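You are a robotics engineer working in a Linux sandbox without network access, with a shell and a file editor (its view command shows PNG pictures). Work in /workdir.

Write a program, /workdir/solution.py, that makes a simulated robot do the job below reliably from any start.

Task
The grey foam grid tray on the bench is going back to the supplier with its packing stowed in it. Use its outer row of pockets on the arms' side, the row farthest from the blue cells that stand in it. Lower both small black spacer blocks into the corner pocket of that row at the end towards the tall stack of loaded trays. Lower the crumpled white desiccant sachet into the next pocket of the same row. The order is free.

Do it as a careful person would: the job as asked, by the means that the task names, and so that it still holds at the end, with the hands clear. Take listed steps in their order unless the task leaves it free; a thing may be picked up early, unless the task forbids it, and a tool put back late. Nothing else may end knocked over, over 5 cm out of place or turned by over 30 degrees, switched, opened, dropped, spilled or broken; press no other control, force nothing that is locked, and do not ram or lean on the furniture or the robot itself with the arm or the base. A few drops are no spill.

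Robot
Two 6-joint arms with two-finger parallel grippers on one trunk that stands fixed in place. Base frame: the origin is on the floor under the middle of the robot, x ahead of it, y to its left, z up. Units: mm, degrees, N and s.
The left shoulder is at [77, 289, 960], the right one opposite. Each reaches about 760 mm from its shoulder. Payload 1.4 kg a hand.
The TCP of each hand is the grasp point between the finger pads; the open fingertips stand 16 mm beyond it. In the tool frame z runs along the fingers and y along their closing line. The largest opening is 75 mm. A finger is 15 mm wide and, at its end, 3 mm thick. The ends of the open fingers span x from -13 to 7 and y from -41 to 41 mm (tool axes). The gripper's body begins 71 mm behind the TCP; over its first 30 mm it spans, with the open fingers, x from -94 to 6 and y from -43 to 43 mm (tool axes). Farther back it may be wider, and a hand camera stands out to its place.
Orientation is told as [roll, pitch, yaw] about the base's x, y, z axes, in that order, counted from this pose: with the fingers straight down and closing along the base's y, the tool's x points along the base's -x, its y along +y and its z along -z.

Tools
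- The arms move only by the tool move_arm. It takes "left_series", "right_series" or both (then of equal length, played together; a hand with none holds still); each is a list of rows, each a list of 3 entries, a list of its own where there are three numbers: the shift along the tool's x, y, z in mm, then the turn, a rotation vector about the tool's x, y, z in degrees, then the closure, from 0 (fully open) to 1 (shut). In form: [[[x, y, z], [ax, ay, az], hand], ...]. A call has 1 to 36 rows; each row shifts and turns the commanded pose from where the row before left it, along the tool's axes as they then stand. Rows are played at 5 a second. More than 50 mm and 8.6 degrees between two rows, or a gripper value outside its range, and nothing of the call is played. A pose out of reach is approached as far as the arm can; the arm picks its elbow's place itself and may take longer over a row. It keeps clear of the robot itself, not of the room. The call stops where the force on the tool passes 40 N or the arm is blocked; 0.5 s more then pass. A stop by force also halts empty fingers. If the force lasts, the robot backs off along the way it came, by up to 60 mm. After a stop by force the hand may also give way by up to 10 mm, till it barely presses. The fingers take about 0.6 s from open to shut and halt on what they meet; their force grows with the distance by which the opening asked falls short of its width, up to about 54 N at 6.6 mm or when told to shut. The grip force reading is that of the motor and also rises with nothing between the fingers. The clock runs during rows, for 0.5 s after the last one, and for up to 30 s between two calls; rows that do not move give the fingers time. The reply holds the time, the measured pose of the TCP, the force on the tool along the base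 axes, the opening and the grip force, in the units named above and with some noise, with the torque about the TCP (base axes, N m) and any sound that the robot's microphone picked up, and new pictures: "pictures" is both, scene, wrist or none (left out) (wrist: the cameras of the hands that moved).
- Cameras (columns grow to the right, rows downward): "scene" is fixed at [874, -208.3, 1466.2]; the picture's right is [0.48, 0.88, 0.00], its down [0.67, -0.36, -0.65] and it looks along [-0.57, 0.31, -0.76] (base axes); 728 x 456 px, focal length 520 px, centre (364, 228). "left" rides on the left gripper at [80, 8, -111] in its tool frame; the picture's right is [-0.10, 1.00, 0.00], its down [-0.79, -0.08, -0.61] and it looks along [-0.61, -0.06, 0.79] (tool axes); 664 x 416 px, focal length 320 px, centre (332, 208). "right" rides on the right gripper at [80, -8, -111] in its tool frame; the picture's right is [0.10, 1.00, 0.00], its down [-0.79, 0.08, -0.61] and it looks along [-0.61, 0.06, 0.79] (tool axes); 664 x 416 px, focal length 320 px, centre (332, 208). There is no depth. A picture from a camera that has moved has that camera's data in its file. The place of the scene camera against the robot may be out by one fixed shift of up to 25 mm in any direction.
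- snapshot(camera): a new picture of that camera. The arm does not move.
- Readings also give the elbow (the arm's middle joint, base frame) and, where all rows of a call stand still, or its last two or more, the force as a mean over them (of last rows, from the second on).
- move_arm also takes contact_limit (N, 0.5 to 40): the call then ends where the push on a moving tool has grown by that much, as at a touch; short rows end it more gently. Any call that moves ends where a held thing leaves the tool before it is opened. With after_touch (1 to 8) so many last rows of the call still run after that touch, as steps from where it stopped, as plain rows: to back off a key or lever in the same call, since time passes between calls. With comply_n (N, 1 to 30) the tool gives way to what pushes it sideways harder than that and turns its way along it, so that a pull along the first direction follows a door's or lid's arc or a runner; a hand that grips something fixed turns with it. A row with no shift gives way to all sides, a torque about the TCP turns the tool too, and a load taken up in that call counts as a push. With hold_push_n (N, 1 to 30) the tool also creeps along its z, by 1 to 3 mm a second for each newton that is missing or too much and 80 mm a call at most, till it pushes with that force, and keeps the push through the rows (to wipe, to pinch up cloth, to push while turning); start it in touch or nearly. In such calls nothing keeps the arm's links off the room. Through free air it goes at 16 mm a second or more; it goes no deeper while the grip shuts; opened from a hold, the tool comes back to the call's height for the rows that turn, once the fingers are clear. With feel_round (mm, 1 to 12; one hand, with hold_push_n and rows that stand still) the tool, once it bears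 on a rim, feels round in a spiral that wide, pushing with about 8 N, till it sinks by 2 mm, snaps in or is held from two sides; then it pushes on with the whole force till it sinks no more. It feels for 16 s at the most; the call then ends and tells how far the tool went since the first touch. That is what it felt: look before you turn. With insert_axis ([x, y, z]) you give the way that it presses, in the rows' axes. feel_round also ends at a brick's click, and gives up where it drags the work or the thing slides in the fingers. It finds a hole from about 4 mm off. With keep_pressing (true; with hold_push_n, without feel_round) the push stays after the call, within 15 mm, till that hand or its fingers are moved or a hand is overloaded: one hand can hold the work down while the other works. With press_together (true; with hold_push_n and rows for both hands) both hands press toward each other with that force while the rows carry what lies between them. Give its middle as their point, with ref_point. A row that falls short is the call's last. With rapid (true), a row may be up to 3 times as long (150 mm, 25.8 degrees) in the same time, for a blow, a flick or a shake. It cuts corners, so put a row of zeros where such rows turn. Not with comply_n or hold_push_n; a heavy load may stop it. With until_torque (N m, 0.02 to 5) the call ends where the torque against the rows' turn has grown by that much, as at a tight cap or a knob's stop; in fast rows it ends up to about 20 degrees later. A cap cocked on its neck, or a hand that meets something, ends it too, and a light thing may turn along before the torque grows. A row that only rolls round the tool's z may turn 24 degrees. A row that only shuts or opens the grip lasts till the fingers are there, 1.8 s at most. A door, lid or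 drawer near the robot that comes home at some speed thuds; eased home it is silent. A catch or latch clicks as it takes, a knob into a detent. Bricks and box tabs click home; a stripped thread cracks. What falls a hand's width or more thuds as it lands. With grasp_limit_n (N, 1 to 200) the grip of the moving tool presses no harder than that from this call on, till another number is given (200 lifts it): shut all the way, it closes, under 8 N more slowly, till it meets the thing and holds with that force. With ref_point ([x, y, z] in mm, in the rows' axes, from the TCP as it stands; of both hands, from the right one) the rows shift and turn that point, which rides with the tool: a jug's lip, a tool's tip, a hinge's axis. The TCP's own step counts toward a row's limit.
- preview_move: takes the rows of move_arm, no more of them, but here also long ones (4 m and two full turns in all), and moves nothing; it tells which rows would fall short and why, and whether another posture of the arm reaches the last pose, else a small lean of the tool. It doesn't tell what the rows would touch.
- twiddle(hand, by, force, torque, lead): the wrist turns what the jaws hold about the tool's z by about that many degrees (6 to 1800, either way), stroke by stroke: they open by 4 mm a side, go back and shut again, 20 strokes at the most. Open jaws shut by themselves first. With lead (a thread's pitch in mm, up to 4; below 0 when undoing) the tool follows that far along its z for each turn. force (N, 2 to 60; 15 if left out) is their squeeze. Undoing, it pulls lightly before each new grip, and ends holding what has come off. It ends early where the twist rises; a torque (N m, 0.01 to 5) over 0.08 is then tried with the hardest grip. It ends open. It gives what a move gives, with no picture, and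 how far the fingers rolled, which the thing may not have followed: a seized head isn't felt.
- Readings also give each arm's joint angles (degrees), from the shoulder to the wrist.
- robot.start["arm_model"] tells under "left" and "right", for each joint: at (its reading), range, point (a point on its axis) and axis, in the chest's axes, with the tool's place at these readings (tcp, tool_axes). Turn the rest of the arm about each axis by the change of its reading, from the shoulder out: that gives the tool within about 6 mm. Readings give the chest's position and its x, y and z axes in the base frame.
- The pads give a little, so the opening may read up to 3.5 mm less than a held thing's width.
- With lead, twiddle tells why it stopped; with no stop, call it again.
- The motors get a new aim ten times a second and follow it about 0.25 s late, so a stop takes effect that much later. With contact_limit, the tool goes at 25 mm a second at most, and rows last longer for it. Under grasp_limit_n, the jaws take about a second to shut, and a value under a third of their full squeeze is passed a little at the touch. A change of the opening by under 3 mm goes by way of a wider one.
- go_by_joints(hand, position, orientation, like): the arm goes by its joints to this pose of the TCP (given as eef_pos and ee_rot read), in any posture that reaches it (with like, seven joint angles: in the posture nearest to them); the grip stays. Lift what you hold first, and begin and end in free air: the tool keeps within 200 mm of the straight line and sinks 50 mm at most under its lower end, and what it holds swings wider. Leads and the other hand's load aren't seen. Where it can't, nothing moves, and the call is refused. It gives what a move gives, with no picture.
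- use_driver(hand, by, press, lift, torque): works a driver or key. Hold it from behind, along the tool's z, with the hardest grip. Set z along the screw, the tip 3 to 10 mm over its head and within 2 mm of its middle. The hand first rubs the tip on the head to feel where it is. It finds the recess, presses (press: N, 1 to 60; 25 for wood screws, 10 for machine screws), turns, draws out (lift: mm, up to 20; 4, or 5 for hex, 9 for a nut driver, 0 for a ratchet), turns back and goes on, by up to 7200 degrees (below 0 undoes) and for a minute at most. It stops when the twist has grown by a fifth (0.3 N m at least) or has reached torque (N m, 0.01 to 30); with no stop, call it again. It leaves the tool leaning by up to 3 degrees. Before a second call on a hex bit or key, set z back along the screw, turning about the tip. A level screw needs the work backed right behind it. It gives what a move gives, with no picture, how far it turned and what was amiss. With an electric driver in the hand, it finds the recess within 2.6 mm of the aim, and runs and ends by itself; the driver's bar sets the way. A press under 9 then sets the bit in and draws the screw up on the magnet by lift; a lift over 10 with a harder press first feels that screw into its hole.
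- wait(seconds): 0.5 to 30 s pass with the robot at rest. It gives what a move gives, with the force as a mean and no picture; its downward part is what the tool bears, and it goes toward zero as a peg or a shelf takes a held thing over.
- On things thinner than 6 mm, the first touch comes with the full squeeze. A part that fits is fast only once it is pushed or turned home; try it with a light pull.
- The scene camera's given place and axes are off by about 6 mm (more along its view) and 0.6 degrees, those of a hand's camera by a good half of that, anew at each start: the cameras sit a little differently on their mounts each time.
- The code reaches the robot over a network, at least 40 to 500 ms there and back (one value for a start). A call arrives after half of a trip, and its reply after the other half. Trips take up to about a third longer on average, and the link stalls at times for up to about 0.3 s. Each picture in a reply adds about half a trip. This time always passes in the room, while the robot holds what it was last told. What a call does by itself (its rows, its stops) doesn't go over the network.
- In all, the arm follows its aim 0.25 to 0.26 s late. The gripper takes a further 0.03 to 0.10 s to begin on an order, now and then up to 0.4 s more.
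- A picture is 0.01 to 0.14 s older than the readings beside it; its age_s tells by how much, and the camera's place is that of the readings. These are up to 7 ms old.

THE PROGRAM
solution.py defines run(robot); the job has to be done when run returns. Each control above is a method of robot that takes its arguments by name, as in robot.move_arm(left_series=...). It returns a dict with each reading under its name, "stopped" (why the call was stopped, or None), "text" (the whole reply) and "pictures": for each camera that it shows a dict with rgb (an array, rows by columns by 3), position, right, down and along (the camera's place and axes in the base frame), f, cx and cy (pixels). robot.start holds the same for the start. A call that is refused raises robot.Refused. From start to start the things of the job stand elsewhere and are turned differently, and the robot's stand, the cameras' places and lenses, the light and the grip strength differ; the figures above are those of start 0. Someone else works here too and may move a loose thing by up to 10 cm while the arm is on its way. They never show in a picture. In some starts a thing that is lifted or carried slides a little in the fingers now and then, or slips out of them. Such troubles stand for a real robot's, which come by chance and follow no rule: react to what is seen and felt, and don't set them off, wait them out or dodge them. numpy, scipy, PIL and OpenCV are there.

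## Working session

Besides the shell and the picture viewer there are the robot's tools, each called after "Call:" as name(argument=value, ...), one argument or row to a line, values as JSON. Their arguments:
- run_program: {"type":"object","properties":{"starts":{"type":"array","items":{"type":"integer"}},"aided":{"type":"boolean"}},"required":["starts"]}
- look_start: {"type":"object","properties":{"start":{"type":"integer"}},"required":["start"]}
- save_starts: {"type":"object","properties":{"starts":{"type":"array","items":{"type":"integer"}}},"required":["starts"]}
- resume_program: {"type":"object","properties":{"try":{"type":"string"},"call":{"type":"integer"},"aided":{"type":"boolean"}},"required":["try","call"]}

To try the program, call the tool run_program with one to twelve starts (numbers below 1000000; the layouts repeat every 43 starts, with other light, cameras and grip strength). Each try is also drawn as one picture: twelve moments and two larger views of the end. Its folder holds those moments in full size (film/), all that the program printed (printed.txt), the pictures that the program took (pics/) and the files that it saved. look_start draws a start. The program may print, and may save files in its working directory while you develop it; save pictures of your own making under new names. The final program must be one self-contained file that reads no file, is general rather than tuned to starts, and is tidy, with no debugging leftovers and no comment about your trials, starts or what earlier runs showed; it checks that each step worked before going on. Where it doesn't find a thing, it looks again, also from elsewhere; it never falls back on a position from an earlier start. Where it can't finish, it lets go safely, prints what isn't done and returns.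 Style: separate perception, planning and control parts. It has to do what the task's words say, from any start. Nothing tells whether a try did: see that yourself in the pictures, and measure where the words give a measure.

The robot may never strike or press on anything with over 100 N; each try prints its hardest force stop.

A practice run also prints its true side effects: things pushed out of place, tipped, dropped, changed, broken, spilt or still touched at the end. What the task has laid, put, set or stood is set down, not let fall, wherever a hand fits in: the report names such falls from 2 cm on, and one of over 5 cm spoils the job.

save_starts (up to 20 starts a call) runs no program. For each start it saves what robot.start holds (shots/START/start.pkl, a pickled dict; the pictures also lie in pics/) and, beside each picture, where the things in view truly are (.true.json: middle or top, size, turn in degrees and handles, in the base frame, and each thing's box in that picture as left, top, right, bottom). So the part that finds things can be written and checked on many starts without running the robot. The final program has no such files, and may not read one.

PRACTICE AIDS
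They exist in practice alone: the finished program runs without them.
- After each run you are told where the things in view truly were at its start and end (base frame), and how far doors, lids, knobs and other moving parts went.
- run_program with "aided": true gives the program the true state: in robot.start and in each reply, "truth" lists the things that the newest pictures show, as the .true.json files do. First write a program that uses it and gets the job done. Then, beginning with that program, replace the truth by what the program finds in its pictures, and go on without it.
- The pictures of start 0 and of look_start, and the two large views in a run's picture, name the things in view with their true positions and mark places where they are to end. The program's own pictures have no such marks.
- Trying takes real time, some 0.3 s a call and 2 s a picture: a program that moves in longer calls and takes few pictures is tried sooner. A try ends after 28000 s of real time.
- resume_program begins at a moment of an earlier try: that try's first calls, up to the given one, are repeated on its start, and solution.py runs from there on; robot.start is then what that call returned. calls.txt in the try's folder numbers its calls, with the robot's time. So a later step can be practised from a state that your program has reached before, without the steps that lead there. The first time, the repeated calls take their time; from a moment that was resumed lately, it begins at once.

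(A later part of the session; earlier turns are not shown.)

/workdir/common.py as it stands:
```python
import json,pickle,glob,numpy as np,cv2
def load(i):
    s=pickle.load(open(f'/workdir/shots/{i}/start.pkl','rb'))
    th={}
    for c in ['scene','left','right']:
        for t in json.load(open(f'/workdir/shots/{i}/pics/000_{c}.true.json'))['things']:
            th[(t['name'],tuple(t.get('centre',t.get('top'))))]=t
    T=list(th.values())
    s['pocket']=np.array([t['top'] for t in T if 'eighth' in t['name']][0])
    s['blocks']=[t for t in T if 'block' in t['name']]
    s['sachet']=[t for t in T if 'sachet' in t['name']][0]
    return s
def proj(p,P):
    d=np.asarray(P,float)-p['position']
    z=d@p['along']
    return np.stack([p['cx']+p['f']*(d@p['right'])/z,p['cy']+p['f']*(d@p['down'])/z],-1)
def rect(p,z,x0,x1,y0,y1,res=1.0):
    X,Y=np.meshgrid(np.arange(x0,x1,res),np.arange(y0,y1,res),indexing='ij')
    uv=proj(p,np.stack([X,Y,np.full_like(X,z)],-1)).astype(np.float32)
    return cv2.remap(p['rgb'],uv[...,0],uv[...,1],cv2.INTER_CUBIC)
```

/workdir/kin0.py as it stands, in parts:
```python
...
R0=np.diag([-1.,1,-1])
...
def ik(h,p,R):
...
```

View /workdir/v/z.png

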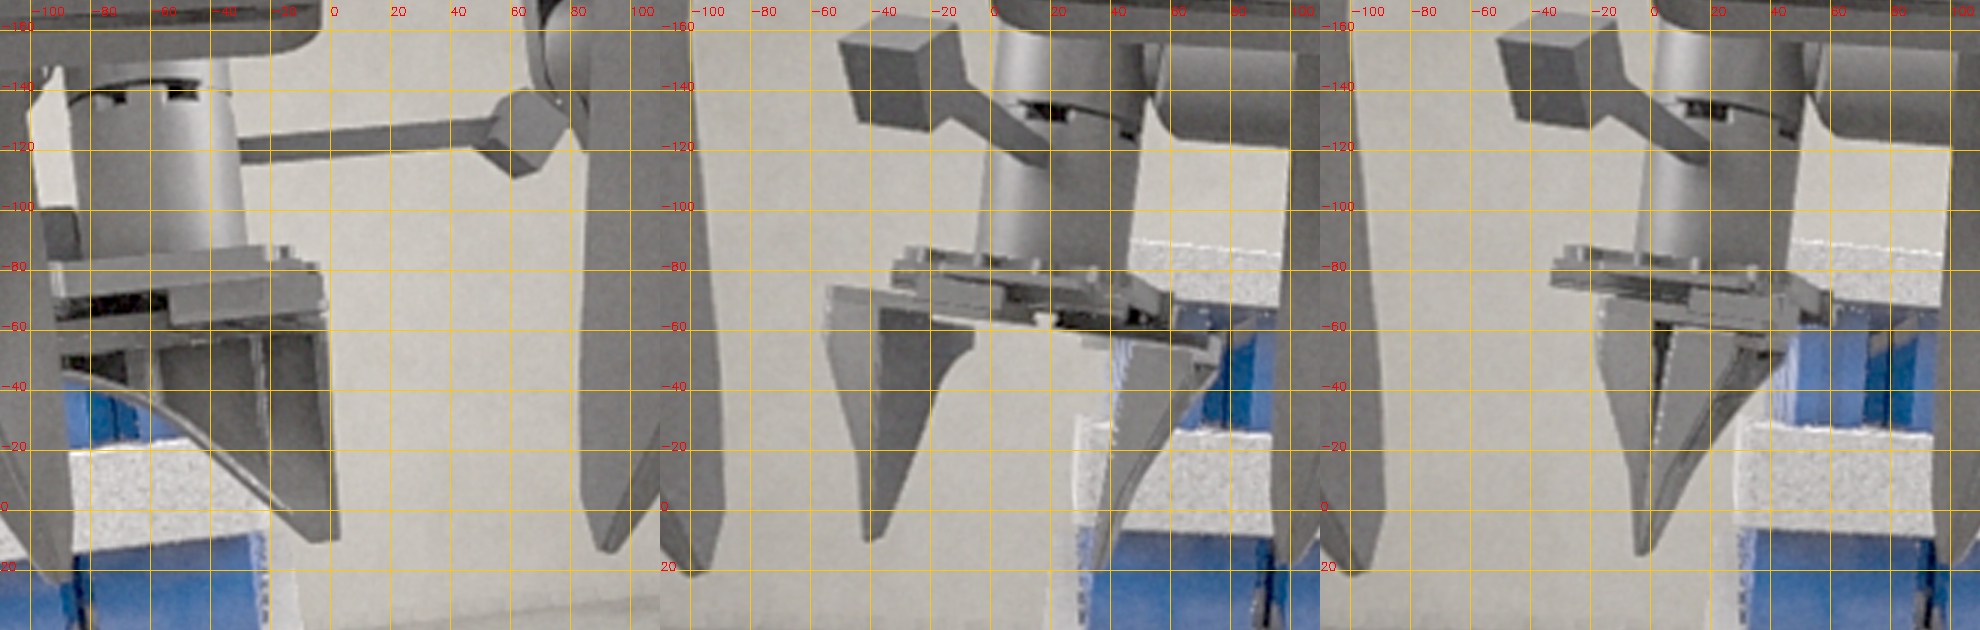

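View /workdir/v/z2.png

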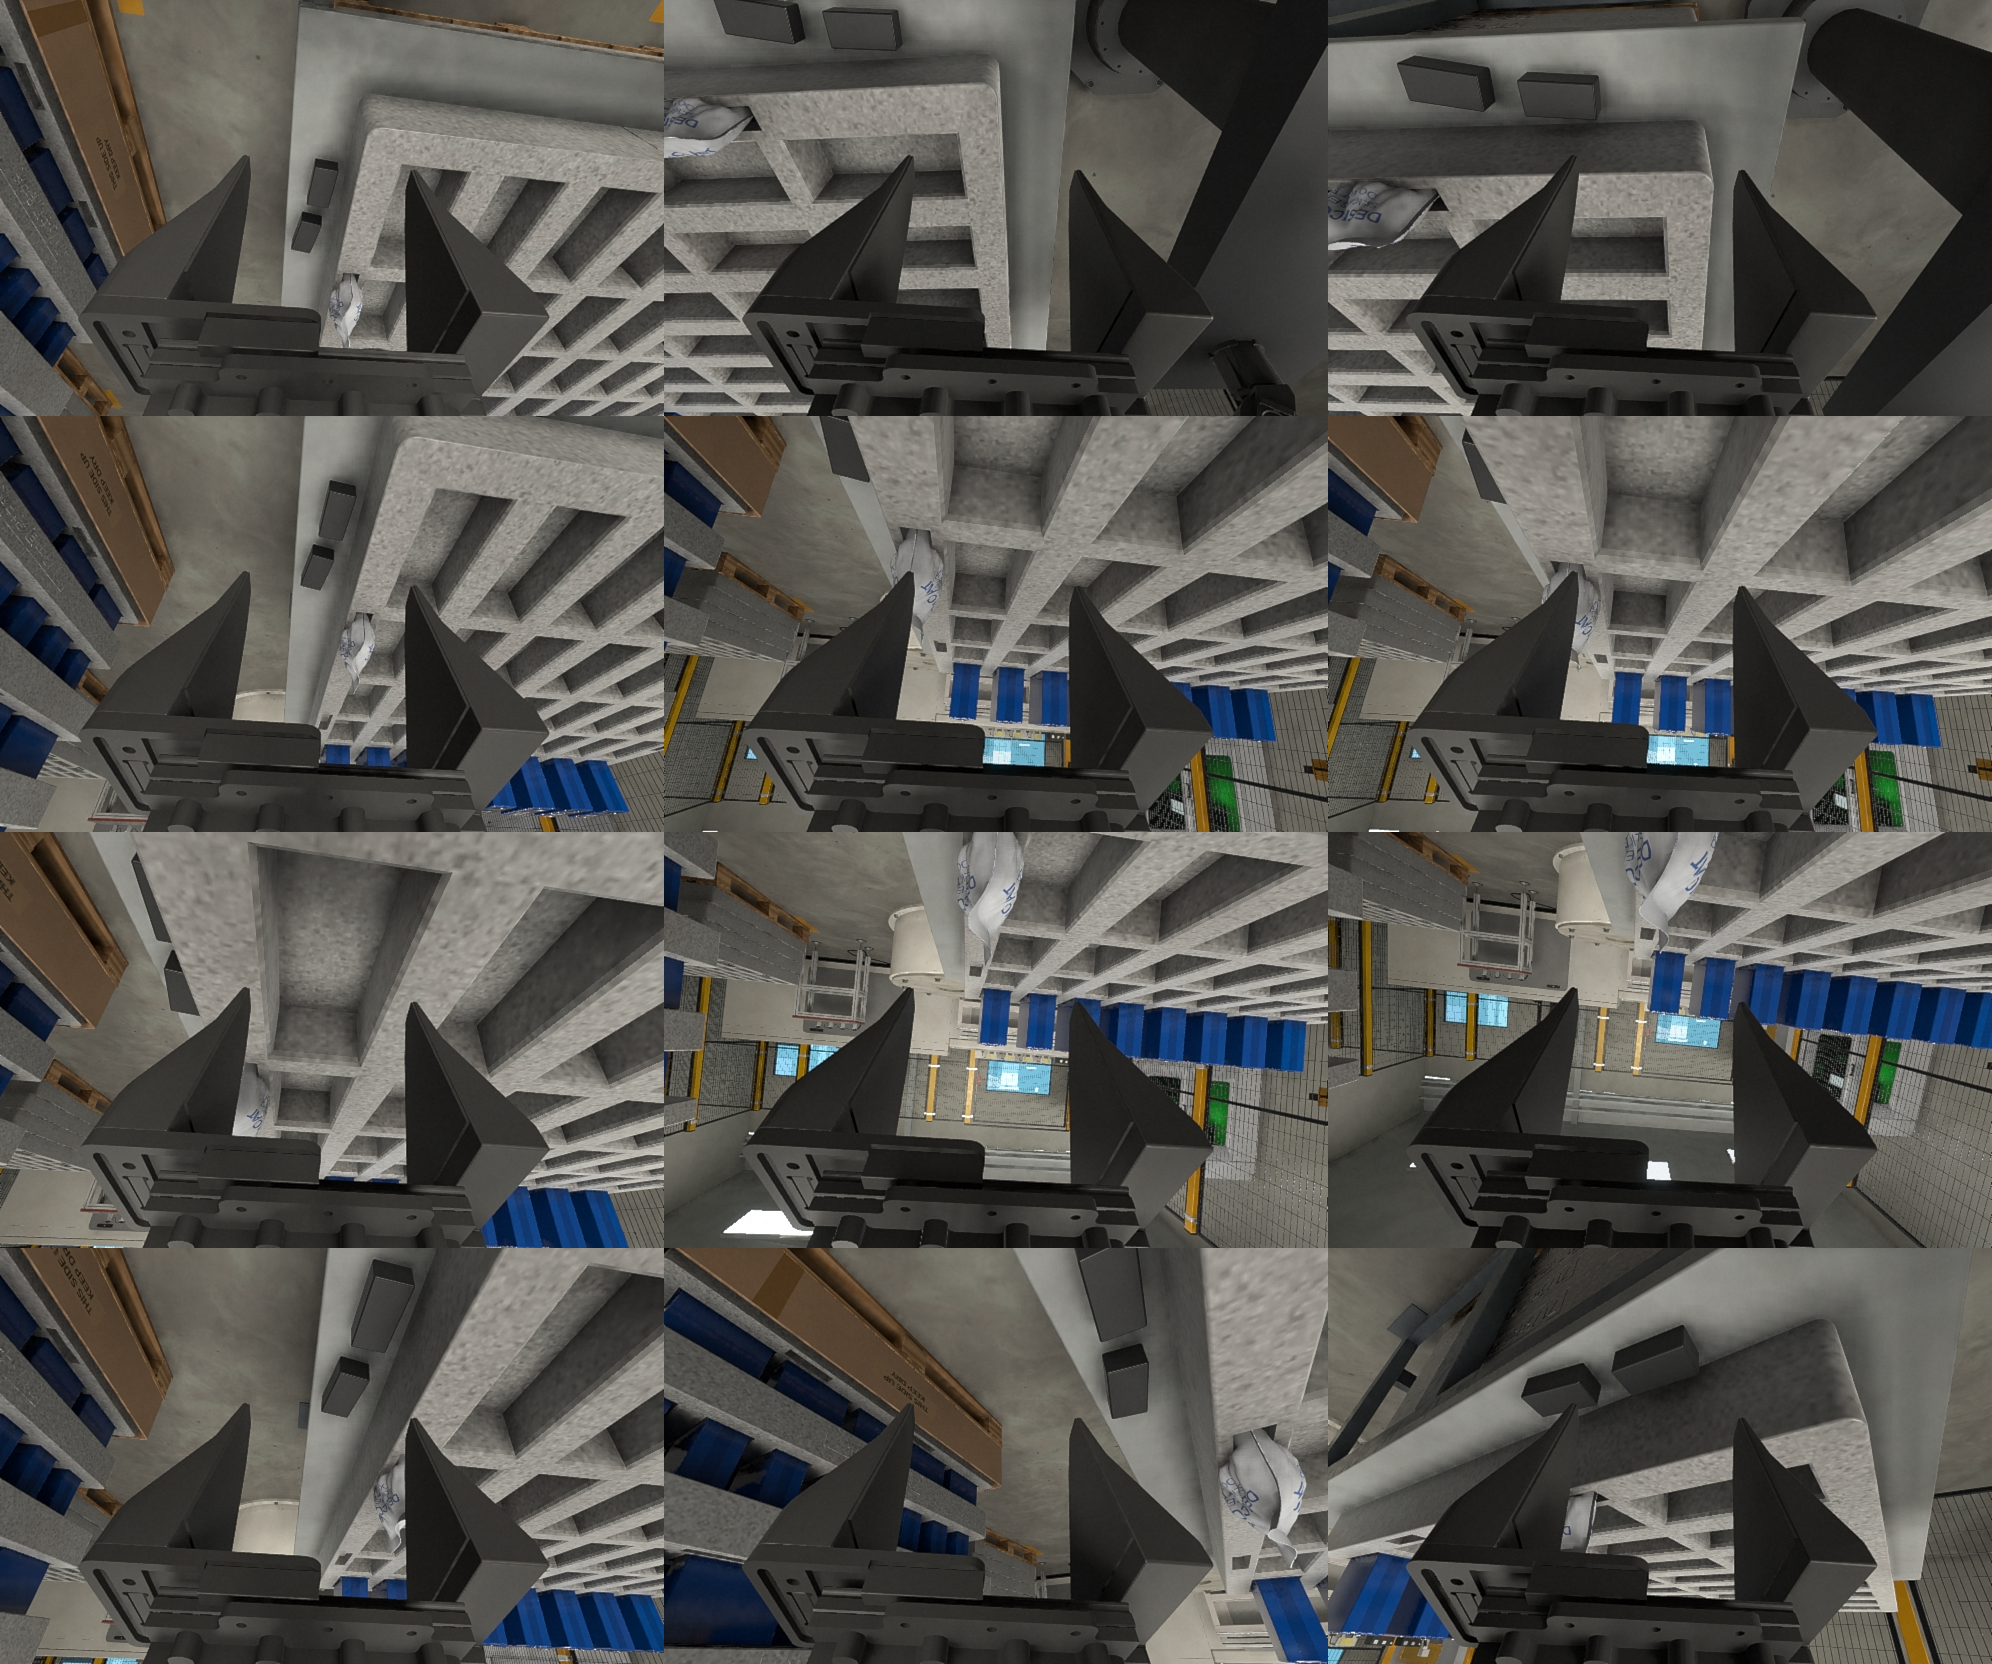

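```bash
cd /workdir; cat > feas.py <<'E'
from kin0 import *
import sys
def ori(yaw,tilt,lean): return Rot.from_euler('ZXY',np.stack([yaw,lean,-tilt],-1),degrees=True).as_matrix()@R0
def handpts(w,sg):
    P=[]
    for z,t,x0 in ((16,3,-6),(0,6,-18),(-12,8.4,-31),(-25,13,-47),(-36,17,-60),(-46,21,-88),(-56,24,-88),(-70,26,-88)):
        for x in np.linspace(x0,6,2+(x0<-30)+(x0<-70)):
            for s in (-1,1): P+=[[x,s*(w/2+t),z,0]]+([[x,s*w/2,z,0]] if z>10 else [])
    for x in (-94,-60,-27,6):
        for y in (-45,0,45):
            for z in (-71,-86): P.append([x,y,z,0])
    for z in (-110,-140,-166): P.append([-43.4,0,z,30])
    P+=[[80,-8*sg,-111,17],[55,-7*sg,-113,7],[30,-5*sg,-113,7],[5,-3*sg,-113,7]]
    return np.array(P,float)
def sdbox(q,h):
    d=np.abs(q)-h; return np.linalg.norm(np.maximum(d,0),axis=-1)+np.minimum(d.max(-1),0)
def env(Q,P0,boxes):
    q=Q-np.r_[P0[:2],798]
    tray=sdbox(q-[468,436,-50],np.array([600,523,50]))
    i=np.clip(np.round(q[...,0]/209),0,4);j=np.clip(np.round(q[...,1]/124.6),0,7)
    pk=np.minimum(np.minimum(89-abs(q[...,0]-i*209),38-abs(q[...,1]-j*124.6)),q[...,2]+54)
    tray=np.where(pk>0,np.hypot(pk,np.maximum(q[...,2],0)),tray)
    d=np.minimum(tray,Q[...,2]-700)
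    for c,R,h in boxes: d=np.minimum(d,sdbox((Q-c)@R,h))
    return d
def margin(h,p,R,w,P0,boxes):
    H=handpts(w,1 if h=='right' else -1)
    Q=p[:,None]+np.einsum('nij,kj->nki',R,H[:,:3])
    d=env(Q,P0,boxes)-H[:,3]
    far=H[:,2]<-65
    q,D=ik(h,p,R)
    lim=np.minimum.reduce([513-D,(84-abs(q[:,3]-13.7))*2,(113-abs(q[:,5]))*2,(82-abs(q[:,4]))*2,114-q[:,1]])
    return lim,np.minimum(d[:,~far].min(1),d[:,far].min(1)-3)
def cem(f,lo,hi,n=1500,it=7):
    rng=np.random.default_rng(0);lo=np.array(lo,float);hi=np.array(hi,float)
    X=rng.uniform(lo,hi,(n*3,len(lo)));c=f(X)[0]
    for k in range(it):
        o=np.argsort(c)[:30];X,c=X[o],c[o]
        Y=np.clip(X[rng.integers(0,30,n//2)]+rng.normal(0,1,(n//2,len(lo)))*(hi-lo)*.12*.7**k,lo,hi)
        X=np.vstack([X,Y]);c=np.r_[c,f(Y)[0]]
    x=X[np.argmin(c)]; return x,f(x[None])
def pen(m,want): return np.maximum(want-m,0)**2
np.set_printoptions(suppress=True,linewidth=200)
for i in range(43):
    s=load(i);P0=s['pocket'];B=sorted(s['blocks'],key=lambda b:b['centre'][0])
    bx=[(np.array(b['centre']),Rot.from_euler('z',b['yaw']+90,degrees=True).as_matrix(),np.array([35,17.5,13.5])) for b in B]
    print(i,P0[:2])
    for k,b in enumerate(B):
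        best=None
        for flip in (0,180):
            y0=(b['yaw']+90+flip+180)%360-180
            def f(X):
                sx,hh,t,dy,ln,px,dt,py,pl=X.T
                e=np.array([np.cos(np.radians(y0)),np.sin(np.radians(y0)),0])
                p=np.r_[b['centre'][:2],700]+sx[:,None]*e+hh[:,None]*[0,0,1]
                R=ori(y0+dy,t,ln)
                l1,c1=margin('right',p,R,48+.3*abs(dy).mean(),P0,[bx[1-k]])
                cx=px+(-50 if k else 36)
                Rb=Rot.from_euler('ZXY',np.stack([py,pl,-dt],-1),degrees=True).as_matrix()
                zc=744+abs(Rb[:,2])@[35,17.5,13.5]
                p2=np.stack([P0[0]+cx,P0[1]+0*cx,zc],-1)+np.einsum('nij,nj->ni',Rb,np.stack([sx,0*sx,hh-13.5],-1))
                l2,c2=margin('right',p2,Rb@ori(0*t,t,0*t),39,P0,[])
                tipz=hh-16*np.cos(np.radians(t))+17.5*abs(np.sin(np.radians(ln)))
                tipx=sx+16*np.sin(np.radians(t))
                c=pen(l1,6)+pen(l2,6)+pen(c1,5)+pen(c2,4)+pen(15-tipz,0)+pen(22-abs(tipx),0)+(dy**2+ln**2+dt**2+py**2+pl**2)/60+(sx/15)**2+(t-20)**2/1000
                return c,l1,c1,l2,c2
            x,r=cem(f,[-32,10,-25,-30,-25,-12,-25,-15,-12],[25,34,65,30,25,4,25,15,12])
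            if best is None or r[0][0]<best[1][0][0]: best=(x,r,y0)
        print('   block',b['centre'][:2],best[2],best[0].round(),np.array(best[1]).ravel().round(1))
    for h in ('right','left'):
        def f(X):
            sx,hh,t,dy,ln,px,dt,py,pl=X.T
            p=np.stack([P0[0]+159+sx,P0[1]-66+0*sx,hh],-1)
            l1,c1=margin(h,p,ori(dy,t,ln),65,P0,[])
            Rb=Rot.from_euler('ZXY',np.stack([py,pl,-dt],-1),degrees=True).as_matrix()
            zc=744+abs(Rb[:,2])@[50,8,47.5]
            p2=np.stack([P0[0]+px,P0[1]+124.6+0*px,zc],-1)+np.einsum('nij,nj->ni',Rb,np.stack([sx,0*sx,hh-827],-1))
            l2,c2=margin(h,p2,Rb@ori(0*t,t,0*t),60,P0,[])
            return pen(l1,6)+pen(l2,6)+pen(c1,5)+pen(c2,4)+(dy**2+ln**2+dt**2+py**2+pl**2)/60+(sx/15)**2+(hh-850)**2/100,l1,c1,l2,c2
        x,r=cem(f,[-45,835,0,-25,-20,-22,-25,-18,-15],[30,868,85,25,20,22,25,18,15])
        print('   sachet',h,x.round(),np.array(r).ravel().round(1),flush=True)
E
time python3 feas.py > feas.txt; cat feas.txt
```

```text
0 [483.  35.]
   block [437.0, -132.0] 96.0 [-0. 28. 22. -0.  1. -5.  0. -0.  1.] [ 0.  67.  10.5  9.7  5. ]
   block [543.0, -148.0] 110.0 [ -1.  26.  20.  -0.   0. -10.   0.  -1.  -0.] [ 0.  22.2  9.  60.7  4.3]
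   sachet right [ -0. 851.  48.  -0.  -0.  -7.   0.   0.   1.] [ 0.  19.4 37.5 11.8  5.3]
   sachet left [  1. 851.  56.  -0.  -0. -22.   0.  -0.   0.] [ 0.  12.2 28.8 90.3  5.9]
1 [604. -37.]
   block [625.0, -170.0] 17.0 [-22.  28.  37.  -3.   1.  -7.  -4.   0.   0.] [ 3.  55.2  5.8  7.6  4.2]
   block [717.0, -183.0] -36.0 [-3. 24. 43. 29. 10.  1. -8. 10. -5.] [24.7  5.5  3.  57.7  4. ]
   sachet right [-13. 850.  65.   2.   1.  -9.  -1.  -1.  -2.] [ 1.  10.9  5.2 38.9  4.2]
   sachet left [-45. 868.  85. -25.  -5.   3.   1.   5.   8.] [130.6  -4.2   3.7  26.3   7.3]
2 [516.  13.]
   block [523.0, -108.0] -5.0 [  9.  26.  18.  10.  15. -12.   9.   1.   0.] [14.2 54.6  2.4 12.3  5.1]
   block [628.0, -123.0] -11.0 [ 4. 27. 25.  8. 10. -9.  2.  4. -1.] [ 3.5  8.3  5.1 62.5  4.1]
   sachet right [  1. 849.  51.   0.  -0. -18.  -0.  -1.   0.] [ 0.  12.1 36.8 21.2  5.1]
   sachet left [ -7. 852.  65.  -3.  -1. -19.  -2.   3.   1.] [ 0.7  8.   9.7 83.4  8.9]
3 [578.  13.]
   block [452.0, -130.0] -35.0 [-25.  24.  47.   4.   5.  -9. -12.   3.  -3.] [ 6.7 70.6  5.7  7.1  5.1]
   block [601.0, -128.0] -40.0 [ 7. 27. 16.  9.  9. -4.  6. -4.  2.] [3.9 5.9 5.1 8.4 5. ]
   sachet right [ -7. 853.  65.   1.   0. -20.   3.  -0.   4.] [ 0.7  7.5  9.4 40.4  9.1]
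   sachet left [-18. 856.  78. -18.   7. -19.   2.  -1.  -2.] [ 8.2  6.   5.1 21.2 10.2]
4 [433. 114.]
   block [342.0, -137.0] -32.0 [ -0.  28.  26.  -1.  -0. -12.   2.  -1.   1.] [ 0.2 81.2 10.9 11.1  3.8]
   block [501.0, -64.0] -42.0 [ 0. 30. 18. -0.  0.  1.  1.  0.  0.] [ 0.  44.   6.5 28.   5.1]
   sachet right [ -4. 849.  64.   1.   0. -20.   1.  -0.   3.] [ 0.3 58.6  6.6  8.1  5.1]
   sachet left [  1. 850.  47.  -0.  -0.  16.   0.   0.  -0.] [ 0.  65.  37.  96.9  5.2]
5 [592.  13.]
   block [556.0, -132.0] 39.0 [-23.  27.  41.   2.  -0. -10.  -7.  -4.   8.] [ 5.3 64.  10.4  6.6  3.6]
   block [649.0, -140.0] 0.0 [-3. 29. 30.  1.  1. -8. -2.  1.  2.] [ 0.3  8.2 11.3 32.8  3.9]
   sachet right [-11. 857.  69.   4.  -0. -15.   2.   1.   4.] [ 1.8 10.3  4.9 40.5  6.3]
   sachet left [-23. 851.  84. -19.   7. -13.  -1.   3.   1.] [ 9.2  6.3  5.5 16.2  4.1]
6 [533. 174.]
   block [435.0, -110.0] 22.0 [-32.  32.  35.   5.   1. -12.  24.  -4.   8.] [100.5  79.4  14.4   7.1  -4.3]
   block [594.0, -54.0] -62.0 [ 14.  26.  33.  13.   9. -11.  16.   3.   1.] [11.5  5.4  4.6  8.   3.1]
   sachet right [-32. 853.  71.  15.   3. -18.   7.  18.   8.] [16.1 11.7  4.9  5.7  7.9]
   sachet left [  1. 850.  52.   0.  -0. -20.  -0.   0.   0.] [ 0.  23.  36.8 87.7  5.4]
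7 [508.  13.]
   block [354.0, -141.0] 9.0 [-2. 29. 23.  0.  1. -7.  0.  1.  0.] [ 0.1 83.1 11.1  7.1  5.1]
   block [572.0, -132.0] 21.0 [ 1. 28. 26. -0.  0. -9. -0.  0.  0.] [ 0.1 52.7  5.2 63.4  4.4]
   sachet right [  1. 850.  51.  -0.   0.  -8.  -1.   0.   0.] [ 0.  19.  37.4 20.7  5.3]
   sachet left [ -3. 850.  64.  -1.  -3. -22.   2.   1.   2.] [ 0.3  8.9  8.7 70.2  6.9]
8 [483. 217.]
   block [409.0, -6.0] -9.0 [-31.  34.  30. -13.   2. -12.  24.  -2.  12.] [139.   67.5  16.1   3.3  -4.9]
   block [606.0, 12.0] 8.0 [10. 27. 39.  0.  2.  3. 15. 12. -4.] [7.5 7.3 9.9 6.2 3.6]
   sachet right [-38. 868.  77.  11. -10. -21.   6.  18.  14.] [22.8 18.3  7.   5.3 19.4]
   sachet left [  0. 850.  41.   0.  -0.  -9.   0.   0.  -0.] [ 0.  40.9 36.2 92.7  5. ]
9 [584.  13.]
   block [480.0, -133.0] -36.0 [-0. 28. 21.  1.  8. -6. 16. -2.  7.] [ 7.8 66.8  5.2  8.5  2.9]
   block [560.0, -127.0] 75.0 [-3. 29. 23.  2. -2. -2.  2.  1. -2.] [ 0.3 39.7  6.1 14.5  4.8]
   sachet right [-12. 853.  66.   3.   0. -21.  -0.  -2.  -2.] [ 1.1 10.2  8.5 19.7  8.3]
   sachet left [-19. 851.  82. -18.   8. -17.  -2.  -4.   2.] [ 8.5  6.2  5.3 22.4  5.6]
10 [483.  64.]
   block [437.0, -77.0] 136.0 [-15.  30.  22.  -1.  -1.  -1.   1.  -3.   4.] [1.4 6.  5.8 7.8 4.6]
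   block [546.0, -123.0] 78.0 [ 0. 27. 21. -0.  0. -4.  0. -0. -0.] [ 0.  39.1  9.7 43.9  4.4]
   sachet right [  1. 850.  60.  -0.   1. -22.   1.   1.  -1.] [ 0.1 43.6 18.8 20.3  5.4]
   sachet left [ -1. 851.  53.  -1.   0. -16.   0.   0.  -1.] [ 0.  19.6 36.7 92.1  5.5]
11 [606.  63.]
   block [438.0, -73.0] 21.0 [-31.  26.  54.  -5.  -0. -12. -14.  -2.  12.] [24.8 57.4  5.7  5.7  0.6]
   block [647.0, -80.0] -7.0 [  2.  26.  36.   7.   3.   0.   4. -10.   6.] [ 4.3  7.3  4.8 16.1  3.4]
   sachet right [-15. 845.  81.  15.  -7. -20.   1.   4.   0.] [6.  8.3 4.8 9.5 3.8]
   sachet left [-17. 852.  81. -19.   6. -22.   1.  -2.   5.] [ 8.4  9.5  4.8 14.8  8.9]
12 [483. 159.]
   block [407.0, -67.0] 65.0 [-32.  26.  48.   5.  -0.  -0. -11.  -5.  12.] [10.5 74.7 10.2  6.9  3.6]
   block [544.0, -29.0] 97.0 [ 5. 29. 29. -4. -0. -5.  5.  2.  1.] [ 0.9 10.  12.1  6.9  4.4]
   sachet right [ -9. 853.  67.   2.   3. -22.   6.  11.   9.] [ 4.3 14.   5.7  5.9  7.9]
   sachet left [  1. 850.  39.  -0.  -0. -12.   0.   0.  -0.] [ 0.  13.9 35.8 92.7  5. ]
13 [618.  13.]
   block [515.0, -133.0] 137.0 [-29.  31.  22. -17.   2.  -9.  14.  -7.  11.] [23.2 13.9  7.2  6.1  2.3]
   block [705.0, -128.0] -29.0 [  8.  24.  47.  28.   7.  -2. -15.   2.  -0.] [19.2  5.5  4.8  6.3  3.6]
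   sachet right [-12. 848.  77.  15.  -6. -22.   0.  -0.  -2.] [ 5.2  8.5  4.9 23.3  6.5]
   sachet left [-45. 855.  85. -21.   4. -10.  -2.   3.  -2.] [17.   5.8  5.5 19.9 17.8]
14 [483. 136.]
   block [483.0, -91.0] -4.0 [-19.  25.  44.  -2.  -0. -11. -10.  -4.   8.] [ 5.3 69.   9.7  6.2  3.9]
   block [502.0, 6.0] 19.0 [-8. 26. 36.  2.  7. -5. -6. -0.  1.] [ 2.  59.7  5.  18.9  4. ]
   sachet right [-10. 854.  67.   1.   0. -21.   4.   7.   3.] [ 2.  26.3  6.3  6.3  9.9]
   sachet left [  0. 850.  44.  -0.   0.  -2.  -0.  -0.  -0.] [ 0.  22.2 36.4 91.9  5. ]
15 [483. 135.]
   block [417.0, -76.0] 32.0 [-13.  26.  45.   0.  -3. -11. -11.  -4.   8.] [ 5.8 74.8  8.5  5.7  3.1]
   block [590.0, -3.0] 6.0 [-2. 28. 30.  2.  4. -6. -3. -3.  2.] [0.7 8.2 7.1 9.  4.7]
   sachet right [ -8. 853.  64.  -1.   2. -22.   6.   7.   4.] [ 2.2 17.5 12.3  6.3 10.4]
   sachet left [  1. 851.  42.  -0.   0.  -9.  -1.  -1.  -0.] [ 0.  14.7 37.1 92.8  5.3]
16 [533.  76.]
   block [521.0, -119.0] 31.0 [-19.  27.  40.   4.  -0.  -9.  -7.  -5.   6.] [ 4.4 68.  10.9  7.6  3.4]
   block [635.0, -103.0] 109.0 [  2.  25.  44. -25.  -8.  -5. -12.  -4.   1.] [15.2  6.4  4.6 33.2  4.1]
   sachet right [ -6. 855.  66.  -0.   4. -19.   2.   1.  -1.] [ 0.8 20.9  8.   6.7  6.2]
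   sachet left [ -6. 851.  62.   0.  -1. -15.  -0.  -1.   2.] [ 0.3 16.1 15.5 81.6  3.9]
17 [433. 121.]
   block [372.0, -131.0] -26.0 [-8. 29. 27.  3. -0. -4.  1. -3.  1.] [ 0.7 79.4 11.5  6.1  4.1]
   block [474.0, -155.0] -29.0 [ -1.  30.  19.   0.   0. -11.   0.  -0.  -0.] [ 0.  65.1 12.5 26.1  5.3]
   sachet right [ -4. 851.  64.   1.  -2. -20.   1.   4.   1.] [ 0.4 57.2 10.   7.2  5.9]
   sachet left [ -0. 850.  39.   0.  -1. -20.   0.  -0.  -0.] [  0.   42.   36.  102.4   5. ]
18 [483. 123.]
   block [423.0, -82.0] 106.0 [-16.  30.  19.   1.  -0.  -6.  12.  -2.   7.] [ 4.9 65.7 12.7  7.   3.6]
   block [499.0, -84.0] 82.0 [-0. 27. 22. -0.  0. -5.  2.  0.  0.] [ 0.1 55.6 10.   8.5  4.7]
   sachet right [ -8. 852.  66.  -2.  -2. -19.   3.   4.   4.] [ 1.2 24.8  5.1  6.3  8.1]
   sachet left [ -0. 850.  49.  -0.  -0. -17.   0.  -0.   0.] [ 0.  37.6 37.3 94.4  5.2]
19 [483. 162.]
   block [443.0, -132.0] 95.0 [-31.  26.  46.   5.  -0. -11. -10.  -4.  10.] [10.4 35.7 10.9  5.7  3.3]
   block [584.0, -69.0] -42.0 [ 5. 28. 31.  4.  2. -0.  7.  0.  0.] [ 1.6  5.7 10.5  6.1  3.7]
   sachet right [-14. 855.  68.  -4.   2. -20.   7.  11.   7.] [ 5.1  7.2  4.9  6.2 10.3]
   sachet left [  1. 849.  41.  -0.   0. -18.  -0.   0.  -0.] [ 0.  23.  35.9 94.2  4.9]
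20 [564. -37.]
   block [525.0, -168.0] 11.0 [-7. 26. 34. -0.  7. -5. -5.  1.  1.] [ 1.6 67.1  5.8 11.6  4. ]
   block [690.0, -169.0] -27.0 [ 12.  25.  40.  29.   9. -12. -11.  -5.  -1.] [22.   5.8  3.6 59.6  3.6]
   sachet right [ -4. 849.  56.   0.  -0. -15.   0.   1.  -1.] [ 0.1 10.3 26.8 48.5  5.2]
   sachet left [-29. 844.  84. -19.   6.  -9.  -2.  -3.  -0.] [11.2  7.6  5.  13.1  6.2]
21 [433. 125.]
   block [333.0, -103.0] -16.0 [-1. 29. 24. -2. -2. -6.  4. -2.  4.] [ 0.7 79.9 10.5  7.6  4.2]
   block [411.0, -103.0] 78.0 [-0. 26. 19.  0.  0. -5.  0. -1. -0.] [ 0.  70.1  8.7 21.7  4.3]
   sachet right [ -7. 855.  67.   2.  -1. -22.   2.   2.   2.] [ 0.7 58.7  5.4  9.5  9.8]
   sachet left [ -0. 850.  39.   0.  -1. -20.   0.  -0.  -0.] [  0.   43.9  36.  102.5   5. ]
22 [532.  13.]
   block [471.0, -123.0] 89.0 [ -5.  28.  26.  -0.  -1. -11.   2.   7.  -3.] [ 1.3 64.   8.7  6.3  4. ]
   block [566.0, -127.0] -45.0 [ 2. 29. 10.  4.  4. -9.  3.  1. -2.] [ 0.9 10.4  4.7 16.2  4.2]
   sachet right [ -1. 850.  62.   1.  -0. -20.  -0.  -0.  -0.] [ 0.  35.3 13.4 42.2  4.3]
   sachet left [-17. 849.  65.  -6.  -4.  -5.  -0.  -1.  -3.] [ 2.4 11.5  5.4 73.6  4.2]
23 [533. 100.]
   block [451.0, -191.0] 4.0 [-30.  26.  43.   1.  -0.  -4.  -9.  -5.  10.] [ 8.3 77.9  9.8  7.7  3.6]
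   block [554.0, -90.0] 22.0 [-3. 29. 25.  1.  0. -3.  2.  1.  2.] [ 0.2 52.7 11.9  8.8  4.1]
   sachet right [ -9. 858.  68.   0.  -1. -16.   2.   4.   5.] [1.7 9.1 7.5 6.3 4.4]
   sachet left [ -6. 849.  54.  -1.  -1. -10.  -1.   1.   0.] [ 0.2  6.5 30.9 85.6  5.3]
24 [453.  63.]
   block [416.0, -83.0] 107.0 [-1. 29. 22. -1. -1. -7.  0.  0. -0.] [ 0.  66.9  7.1 12.9  5.4]
   block [558.0, -80.0] 6.0 [-0. 27. 20. -0.  1. -8.  0.  0.  1.] [ 0.  28.6  5.5 60.2  4.6]
   sachet right [ -0. 849.  64.  -0.  -0. -21.  -1.   0.   0.] [ 0.  61.   8.8 37.7  4.3]
   sachet left [  0. 850.  46.   0.  -0.  14.   0.  -0.  -0.] [ 0.  17.9 36.2 91.9  5.1]
25 [433. 239.]
   block [368.0, -57.0] 34.0 [-3. 34. 17.  8.  0. -6. 25. 15. 12.] [102.2  74.1  16.7  -0.8  -1.2]
   block [463.0, -41.0] 36.0 [ 13.  28.  35.   2.   0. -10.  14.  12.  -0.] [ 7.4 65.5 11.2  7.2  3.4]
   sachet right [-45. 867.  75.  11. -15. -22.   8.  18.  15.] [27.6 27.8 14.   5.7 16. ]
   sachet left [  1. 850.  53.   0.   0. -13.  -0.  -0.  -0.] [ 0.  77.4 35.3 96.7  5.3]
26 [592. -37.]
   block [447.0, -178.0] 58.0 [-12.  29.  25.   2.  -0.  -4.   7.   3.  -1.] [ 1.8 74.  11.5  5.7  4.5]
   block [573.0, -181.0] -29.0 [  3.  26.  14.  -1.   4. -12.   2.   1.   1.] [ 0.4 26.8  5.2 10.2  4.9]
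   sachet right [ -7. 849.  63.   2.   0. -18.  -1.  -1.  -1.] [ 0.3  9.5  9.2 45.8  5.9]
   sachet left [-45. 854.  85. -25.  -4.   5.  -1.   3.  -1.] [21.8  4.7  4.5 21.6  6.2]
27 [604. -37.]
   block [559.0, -168.0] 9.0 [-19.  24.  42.   2.   5. -11. -10.  -3.   4.] [ 4.5 65.1  5.2  7.4  3.9]
   block [675.0, -172.0] -2.0 [  0.  26.  35.   8.   7. -12.  -6.   1.   0.] [ 2.8  7.7  5.7 49.3  3.8]
   sachet right [-13. 850.  65.   2.   1.  -9.  -1.  -1.  -2.] [ 1.  10.9  5.2 38.9  4.2]
   sachet left [-45. 868.  85. -25.  -5.   3.   1.   5.   8.] [130.6  -4.2   3.7  26.3   7.3]
28 [531.  63.]
   block [479.0, -67.0] -12.0 [ -5.  27.  16.  14.  12. -12.  14.  -5.   8.] [11.7 60.9  4.   6.6  3.7]
   block [588.0, -90.0] 0.0 [-1. 27. 23. -0. -0. -0. -1.  1. -0.] [ 0.  14.   9.3 10.5  4.6]
   sachet right [ -6. 848.  64.  -2.   2. -16.   1.   1.   0.] [ 0.4 19.1  6.2 12.1  4.6]
   sachet left [ -5. 853.  61.  -1.  -1. -19.  -2.  -1.   1.] [ 0.3  8.4 19.6 85.9  9.1]
29 [433. 108.]
   block [333.0, -36.0] 36.0 [ -3.  28.  29.   1.   1. -12.  -1.   3.  -1.] [ 0.3 79.3  5.4 15.1  4.4]
   block [489.0, -97.0] -1.0 [ 1. 28. 19. -0. -0.  1. -0. -0. -0.] [ 0.  59.8 10.8 31.3  5.4]
   sachet right [ -3. 849.  60.  -0.   2. -21.   2.   2.   1.] [ 0.2 58.8 15.6  8.9  6. ]
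   sachet left [ -0. 850.  52.  -0.   0.  -9.   0.   1.   0.] [ 0.  66.9 36.7 96.9  5.2]
30 [550.  13.]
   block [410.0, -112.0] 9.0 [-18.  27.  36.  -0.  -0. -11.  -4.  -4.   2.] [ 2.3 78.8  5.3 21.4  4.1]
   block [578.0, -131.0] -36.0 [ 5. 27. 13.  4.  5. -1.  3. -0.  2.] [ 1.1 10.8  5.7 14.3  4. ]
   sachet right [ -1. 850.  60.   1.   2. -20.  -2.  -0.   2.] [ 0.2 13.5 18.7 27.4  6.1]
   sachet left [-26. 852.  66.  -3.  -8.   4.  -3.  -1.   3.] [ 4.6  6.4  5.9 79.4  3.9]
31 [533. 144.]
   block [416.0, -101.0] 91.0 [-32.  25.  55.  -9.  -2.  -4. -16.   6.  12.] [36.1 62.7  3.8  4.3  0. ]
   block [602.0, -109.0] -13.0 [ 5. 29. 31. -0. -1. -2.  8.  2.  2.] [ 1.8 24.8 11.6  8.7  3.6]
   sachet right [-21. 860.  70.   6.   1. -22.   5.   8.  11.] [ 7.   6.5  4.8  7.  13.3]
   sachet left [ -1. 850.  56.   1.   1. -17.   0.   1.   0.] [ 0.  25.4 27.4 86.7  5.9]
32 [483.  37.]
   block [478.0, -175.0] -31.0 [ 0. 27. 22. -0.  0. -6. -0. -0.  1.] [ 0.  66.2 10.1  7.3  4.2]
   block [624.0, -119.0] 75.0 [-1. 27. 33. -4. -3.  1. -4.  0.  1.] [ 0.9  8.   8.9 64.1  3.8]
   sachet right [  1. 850.  52.  -1.  -1. -20.  -0.   1.   1.] [ 0.  30.5 37.2 27.2  5.2]
   sachet left [ -0. 850.  53.  -1.  -0.  -7.  -1.  -1.   1.] [ 0.   6.2 34.4 89.2  4.2]
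33 [533.  51.]
   block [433.0, -135.0] -10.0 [ 0. 29. 27.  2.  0. -3.  6. -3.  5.] [ 1.7 74.1 12.3  6.8  3.7]
   block [527.0, -91.0] 115.0 [-2. 29. 27. -0.  0.  4.  0. -0. -0.] [ 0.1 15.2  5.1 31.5  4.9]
   sachet right [ -3. 851.  65.   1.   0. -21.  -2.   1.   1.] [ 0.1 26.3  7.  18.8  5.8]
   sachet left [-11. 850.  61.  -1.  -2.  -8.  -1.   1.  -0.] [ 0.7  7.1 16.9 83.6  3.7]
34 [553.  13.]
   block [467.0, -134.0] -32.0 [  6.  26.  25.   7.   7. -12.   9.   5.  -1.] [ 3.5 68.9  5.7  8.1  4.6]
   block [599.0, -127.0] -23.0 [ 7. 28. 19.  3.  8. -1.  1.  1.  2.] [ 1.6 10.8  4.7 21.8  4.4]
   sachet right [ -3. 853.  62.   1.   2. -22.   0.   1.  -0.] [ 0.2 20.  15.4 36.4  8.3]
   sachet left [-24. 855.  68.  -8.  -2. -10.  -1.  -1.   2.] [ 4.   5.9  5.3 74.  11.6]
35 [433. 101.]
   block [401.0, -84.0] 68.0 [ 0. 29. 24.  1.  0. -6.  1. -0.  0.] [ 0.  73.1 11.6  6.7  5.3]
   block [596.0, -60.0] 1.0 [ 2. 28. 27.  0.  0. -6. -1.  0.  0.] [ 0.1 11.2 10.8 58.8  4. ]
   sachet right [ -1. 849.  63.  -0.   0. -21.  -0.  -0.   1.] [ 0.1 59.7 11.1  8.9  5.3]
   sachet left [  1. 850.  36.  -0.  -0. -14.  -0.  -0.   0.] [ 0.  21.5 35.4 99.2  5. ]
36 [483. 140.]
   block [520.0, -113.0] 111.0 [ -9.  30.  21.  -6.  -0. -11.  14.  -4.   9.] [ 6.3 41.6 12.7  7.   3.6]
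   block [603.0, -87.0] 98.0 [-0. 26. 32. -8. -7. -9. -4.  4. -1.] [2.6 6.6 5.5 6.5 3.7]
   sachet right [-10. 853.  65.  -2.  -1. -21.   6.   8.   5.] [ 2.6 14.   8.3  8.5 10.3]
   sachet left [ -1. 850.  47.   0.   0.  11.   0.  -0.   0.] [ 0.  36.3 37.2 90.6  5.2]
37 [433. 104.]
   block [404.0, -42.0] 139.0 [-2. 28. 27. -2. -1. -3.  0.  1. -0.] [ 0.2 11.8  6.1 10.3  4.1]
   block [509.0, -43.0] 111.0 [-1. 27. 23.  0.  0.  0. -0.  1.  0.] [ 0.  20.8  5.5 46.6  4.6]
   sachet right [ -1. 851.  63.   0.  -0. -20.   0.   1.   2.] [ 0.1 59.3 11.3 12.5  4.5]
   sachet left [  1. 850.  38.  -0.   0. -17.  -0.  -0.  -0.] [  0.   27.7  36.  100.5   5. ]
38 [533. 140.]
   block [454.0, -123.0] 100.0 [-31.  25.  55.  -6.   2. -10. -15.   9.   8.] [27.5 50.4  3.7  5.7  0.7]
   block [623.0, -32.0] 49.0 [-15.  25.  46.  -1.   3.   3. -11.  -1.   3.] [ 4.  45.6  8.6  7.7  4.4]
   sachet right [-19. 862.  70.   4.   4. -21.   4.  11.   6.] [ 6.4  8.5  5.5  7.  15.2]
   sachet left [ -0. 849.  54.   1.   1. -21.  -0.   1.  -1.] [ 0.  16.2 31.6 87.4  4.9]
39 [533. 146.]
   block [415.0, -4.0] 88.0 [-32.  28.  55.  21.  -0.  -8. -15.   4.  11.] [39.1 54.8  6.6  5.2  1.6]
   block [640.0, -69.0] -17.0 [-11.  25.  46.  -0.   3.  -1. -11.  -1.   4.] [ 4.5 32.6  8.3  5.4  3.3]
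   sachet right [-20. 858.  71.  10.  -6. -22.   7.  10.   6.] [ 7.9  6.5  5.2  5.7 15.3]
   sachet left [  0. 850.  51.  -0.  -1. -21.   0.  -0.  -1.] [ 0.  11.2 37.5 87.8  5.3]
40 [533. 144.]
   block [491.0, 5.0] 66.0 [-32.  26.  55.   2.   2.  -5. -14.  10.   7.] [37.1 61.7  4.   4.1  0. ]
   block [619.0, -25.0] 67.0 [-10.  27.  39.  -1.  -4.  -6.  -7.  -3.   7.] [ 4.3 15.7  9.2  7.6  3. ]
   sachet right [-21. 860.  70.   6.   1. -22.   5.   8.  11.] [ 7.   6.5  4.8  7.  13.3]
   sachet left [ -1. 850.  56.   1.   1. -17.   0.   1.   0.] [ 0.  25.4 27.4 86.7  5.9]
41 [483. 174.]
   block [404.0, 43.0] 23.0 [-31.  25.  54.  18.  -0. -12. -18.   4.  11.] [20.9 67.3  4.8  8.4  2.6]
   block [440.0, -66.0] 101.0 [ 2. 28. 29.  0. -3. -1.  9.  1.  2.] [ 1.8 64.4 10.1  6.2  3.5]
   sachet right [-20. 862.  71.  -0.   3. -21.   6.  11.   9.] [ 7.4 16.7  4.7  5.7 15.3]
   sachet left [  1. 849.  45.  -0.   0.  14.   0.   0.  -0.] [ 0.  43.7 36.2 90.   5. ]
42 [483. 105.]
   block [454.0, -113.0] 69.0 [ 2. 29. 24. -0. -2. -8.  8. -5.  6.] [ 2.3 68.2 10.9  6.4  3.8]
   block [612.0, -66.0] -32.0 [-3. 27. 36.  3.  3. -7. -5. -1.  0.] [ 1.   7.5  8.5 42.8  3.9]
   sachet right [ -5. 854.  66.   0.  -1. -21.   3.   4.   3.] [ 0.8 37.6  8.2 17.5  7. ]
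   sachet left [  0. 851.  43.  -0.  -0.   4.   0.   0.  -0.] [ 0.   7.8 37.  90.4  5.1]
real	1m30.430s
user	1m24.964s
sys	0m5.286s
```

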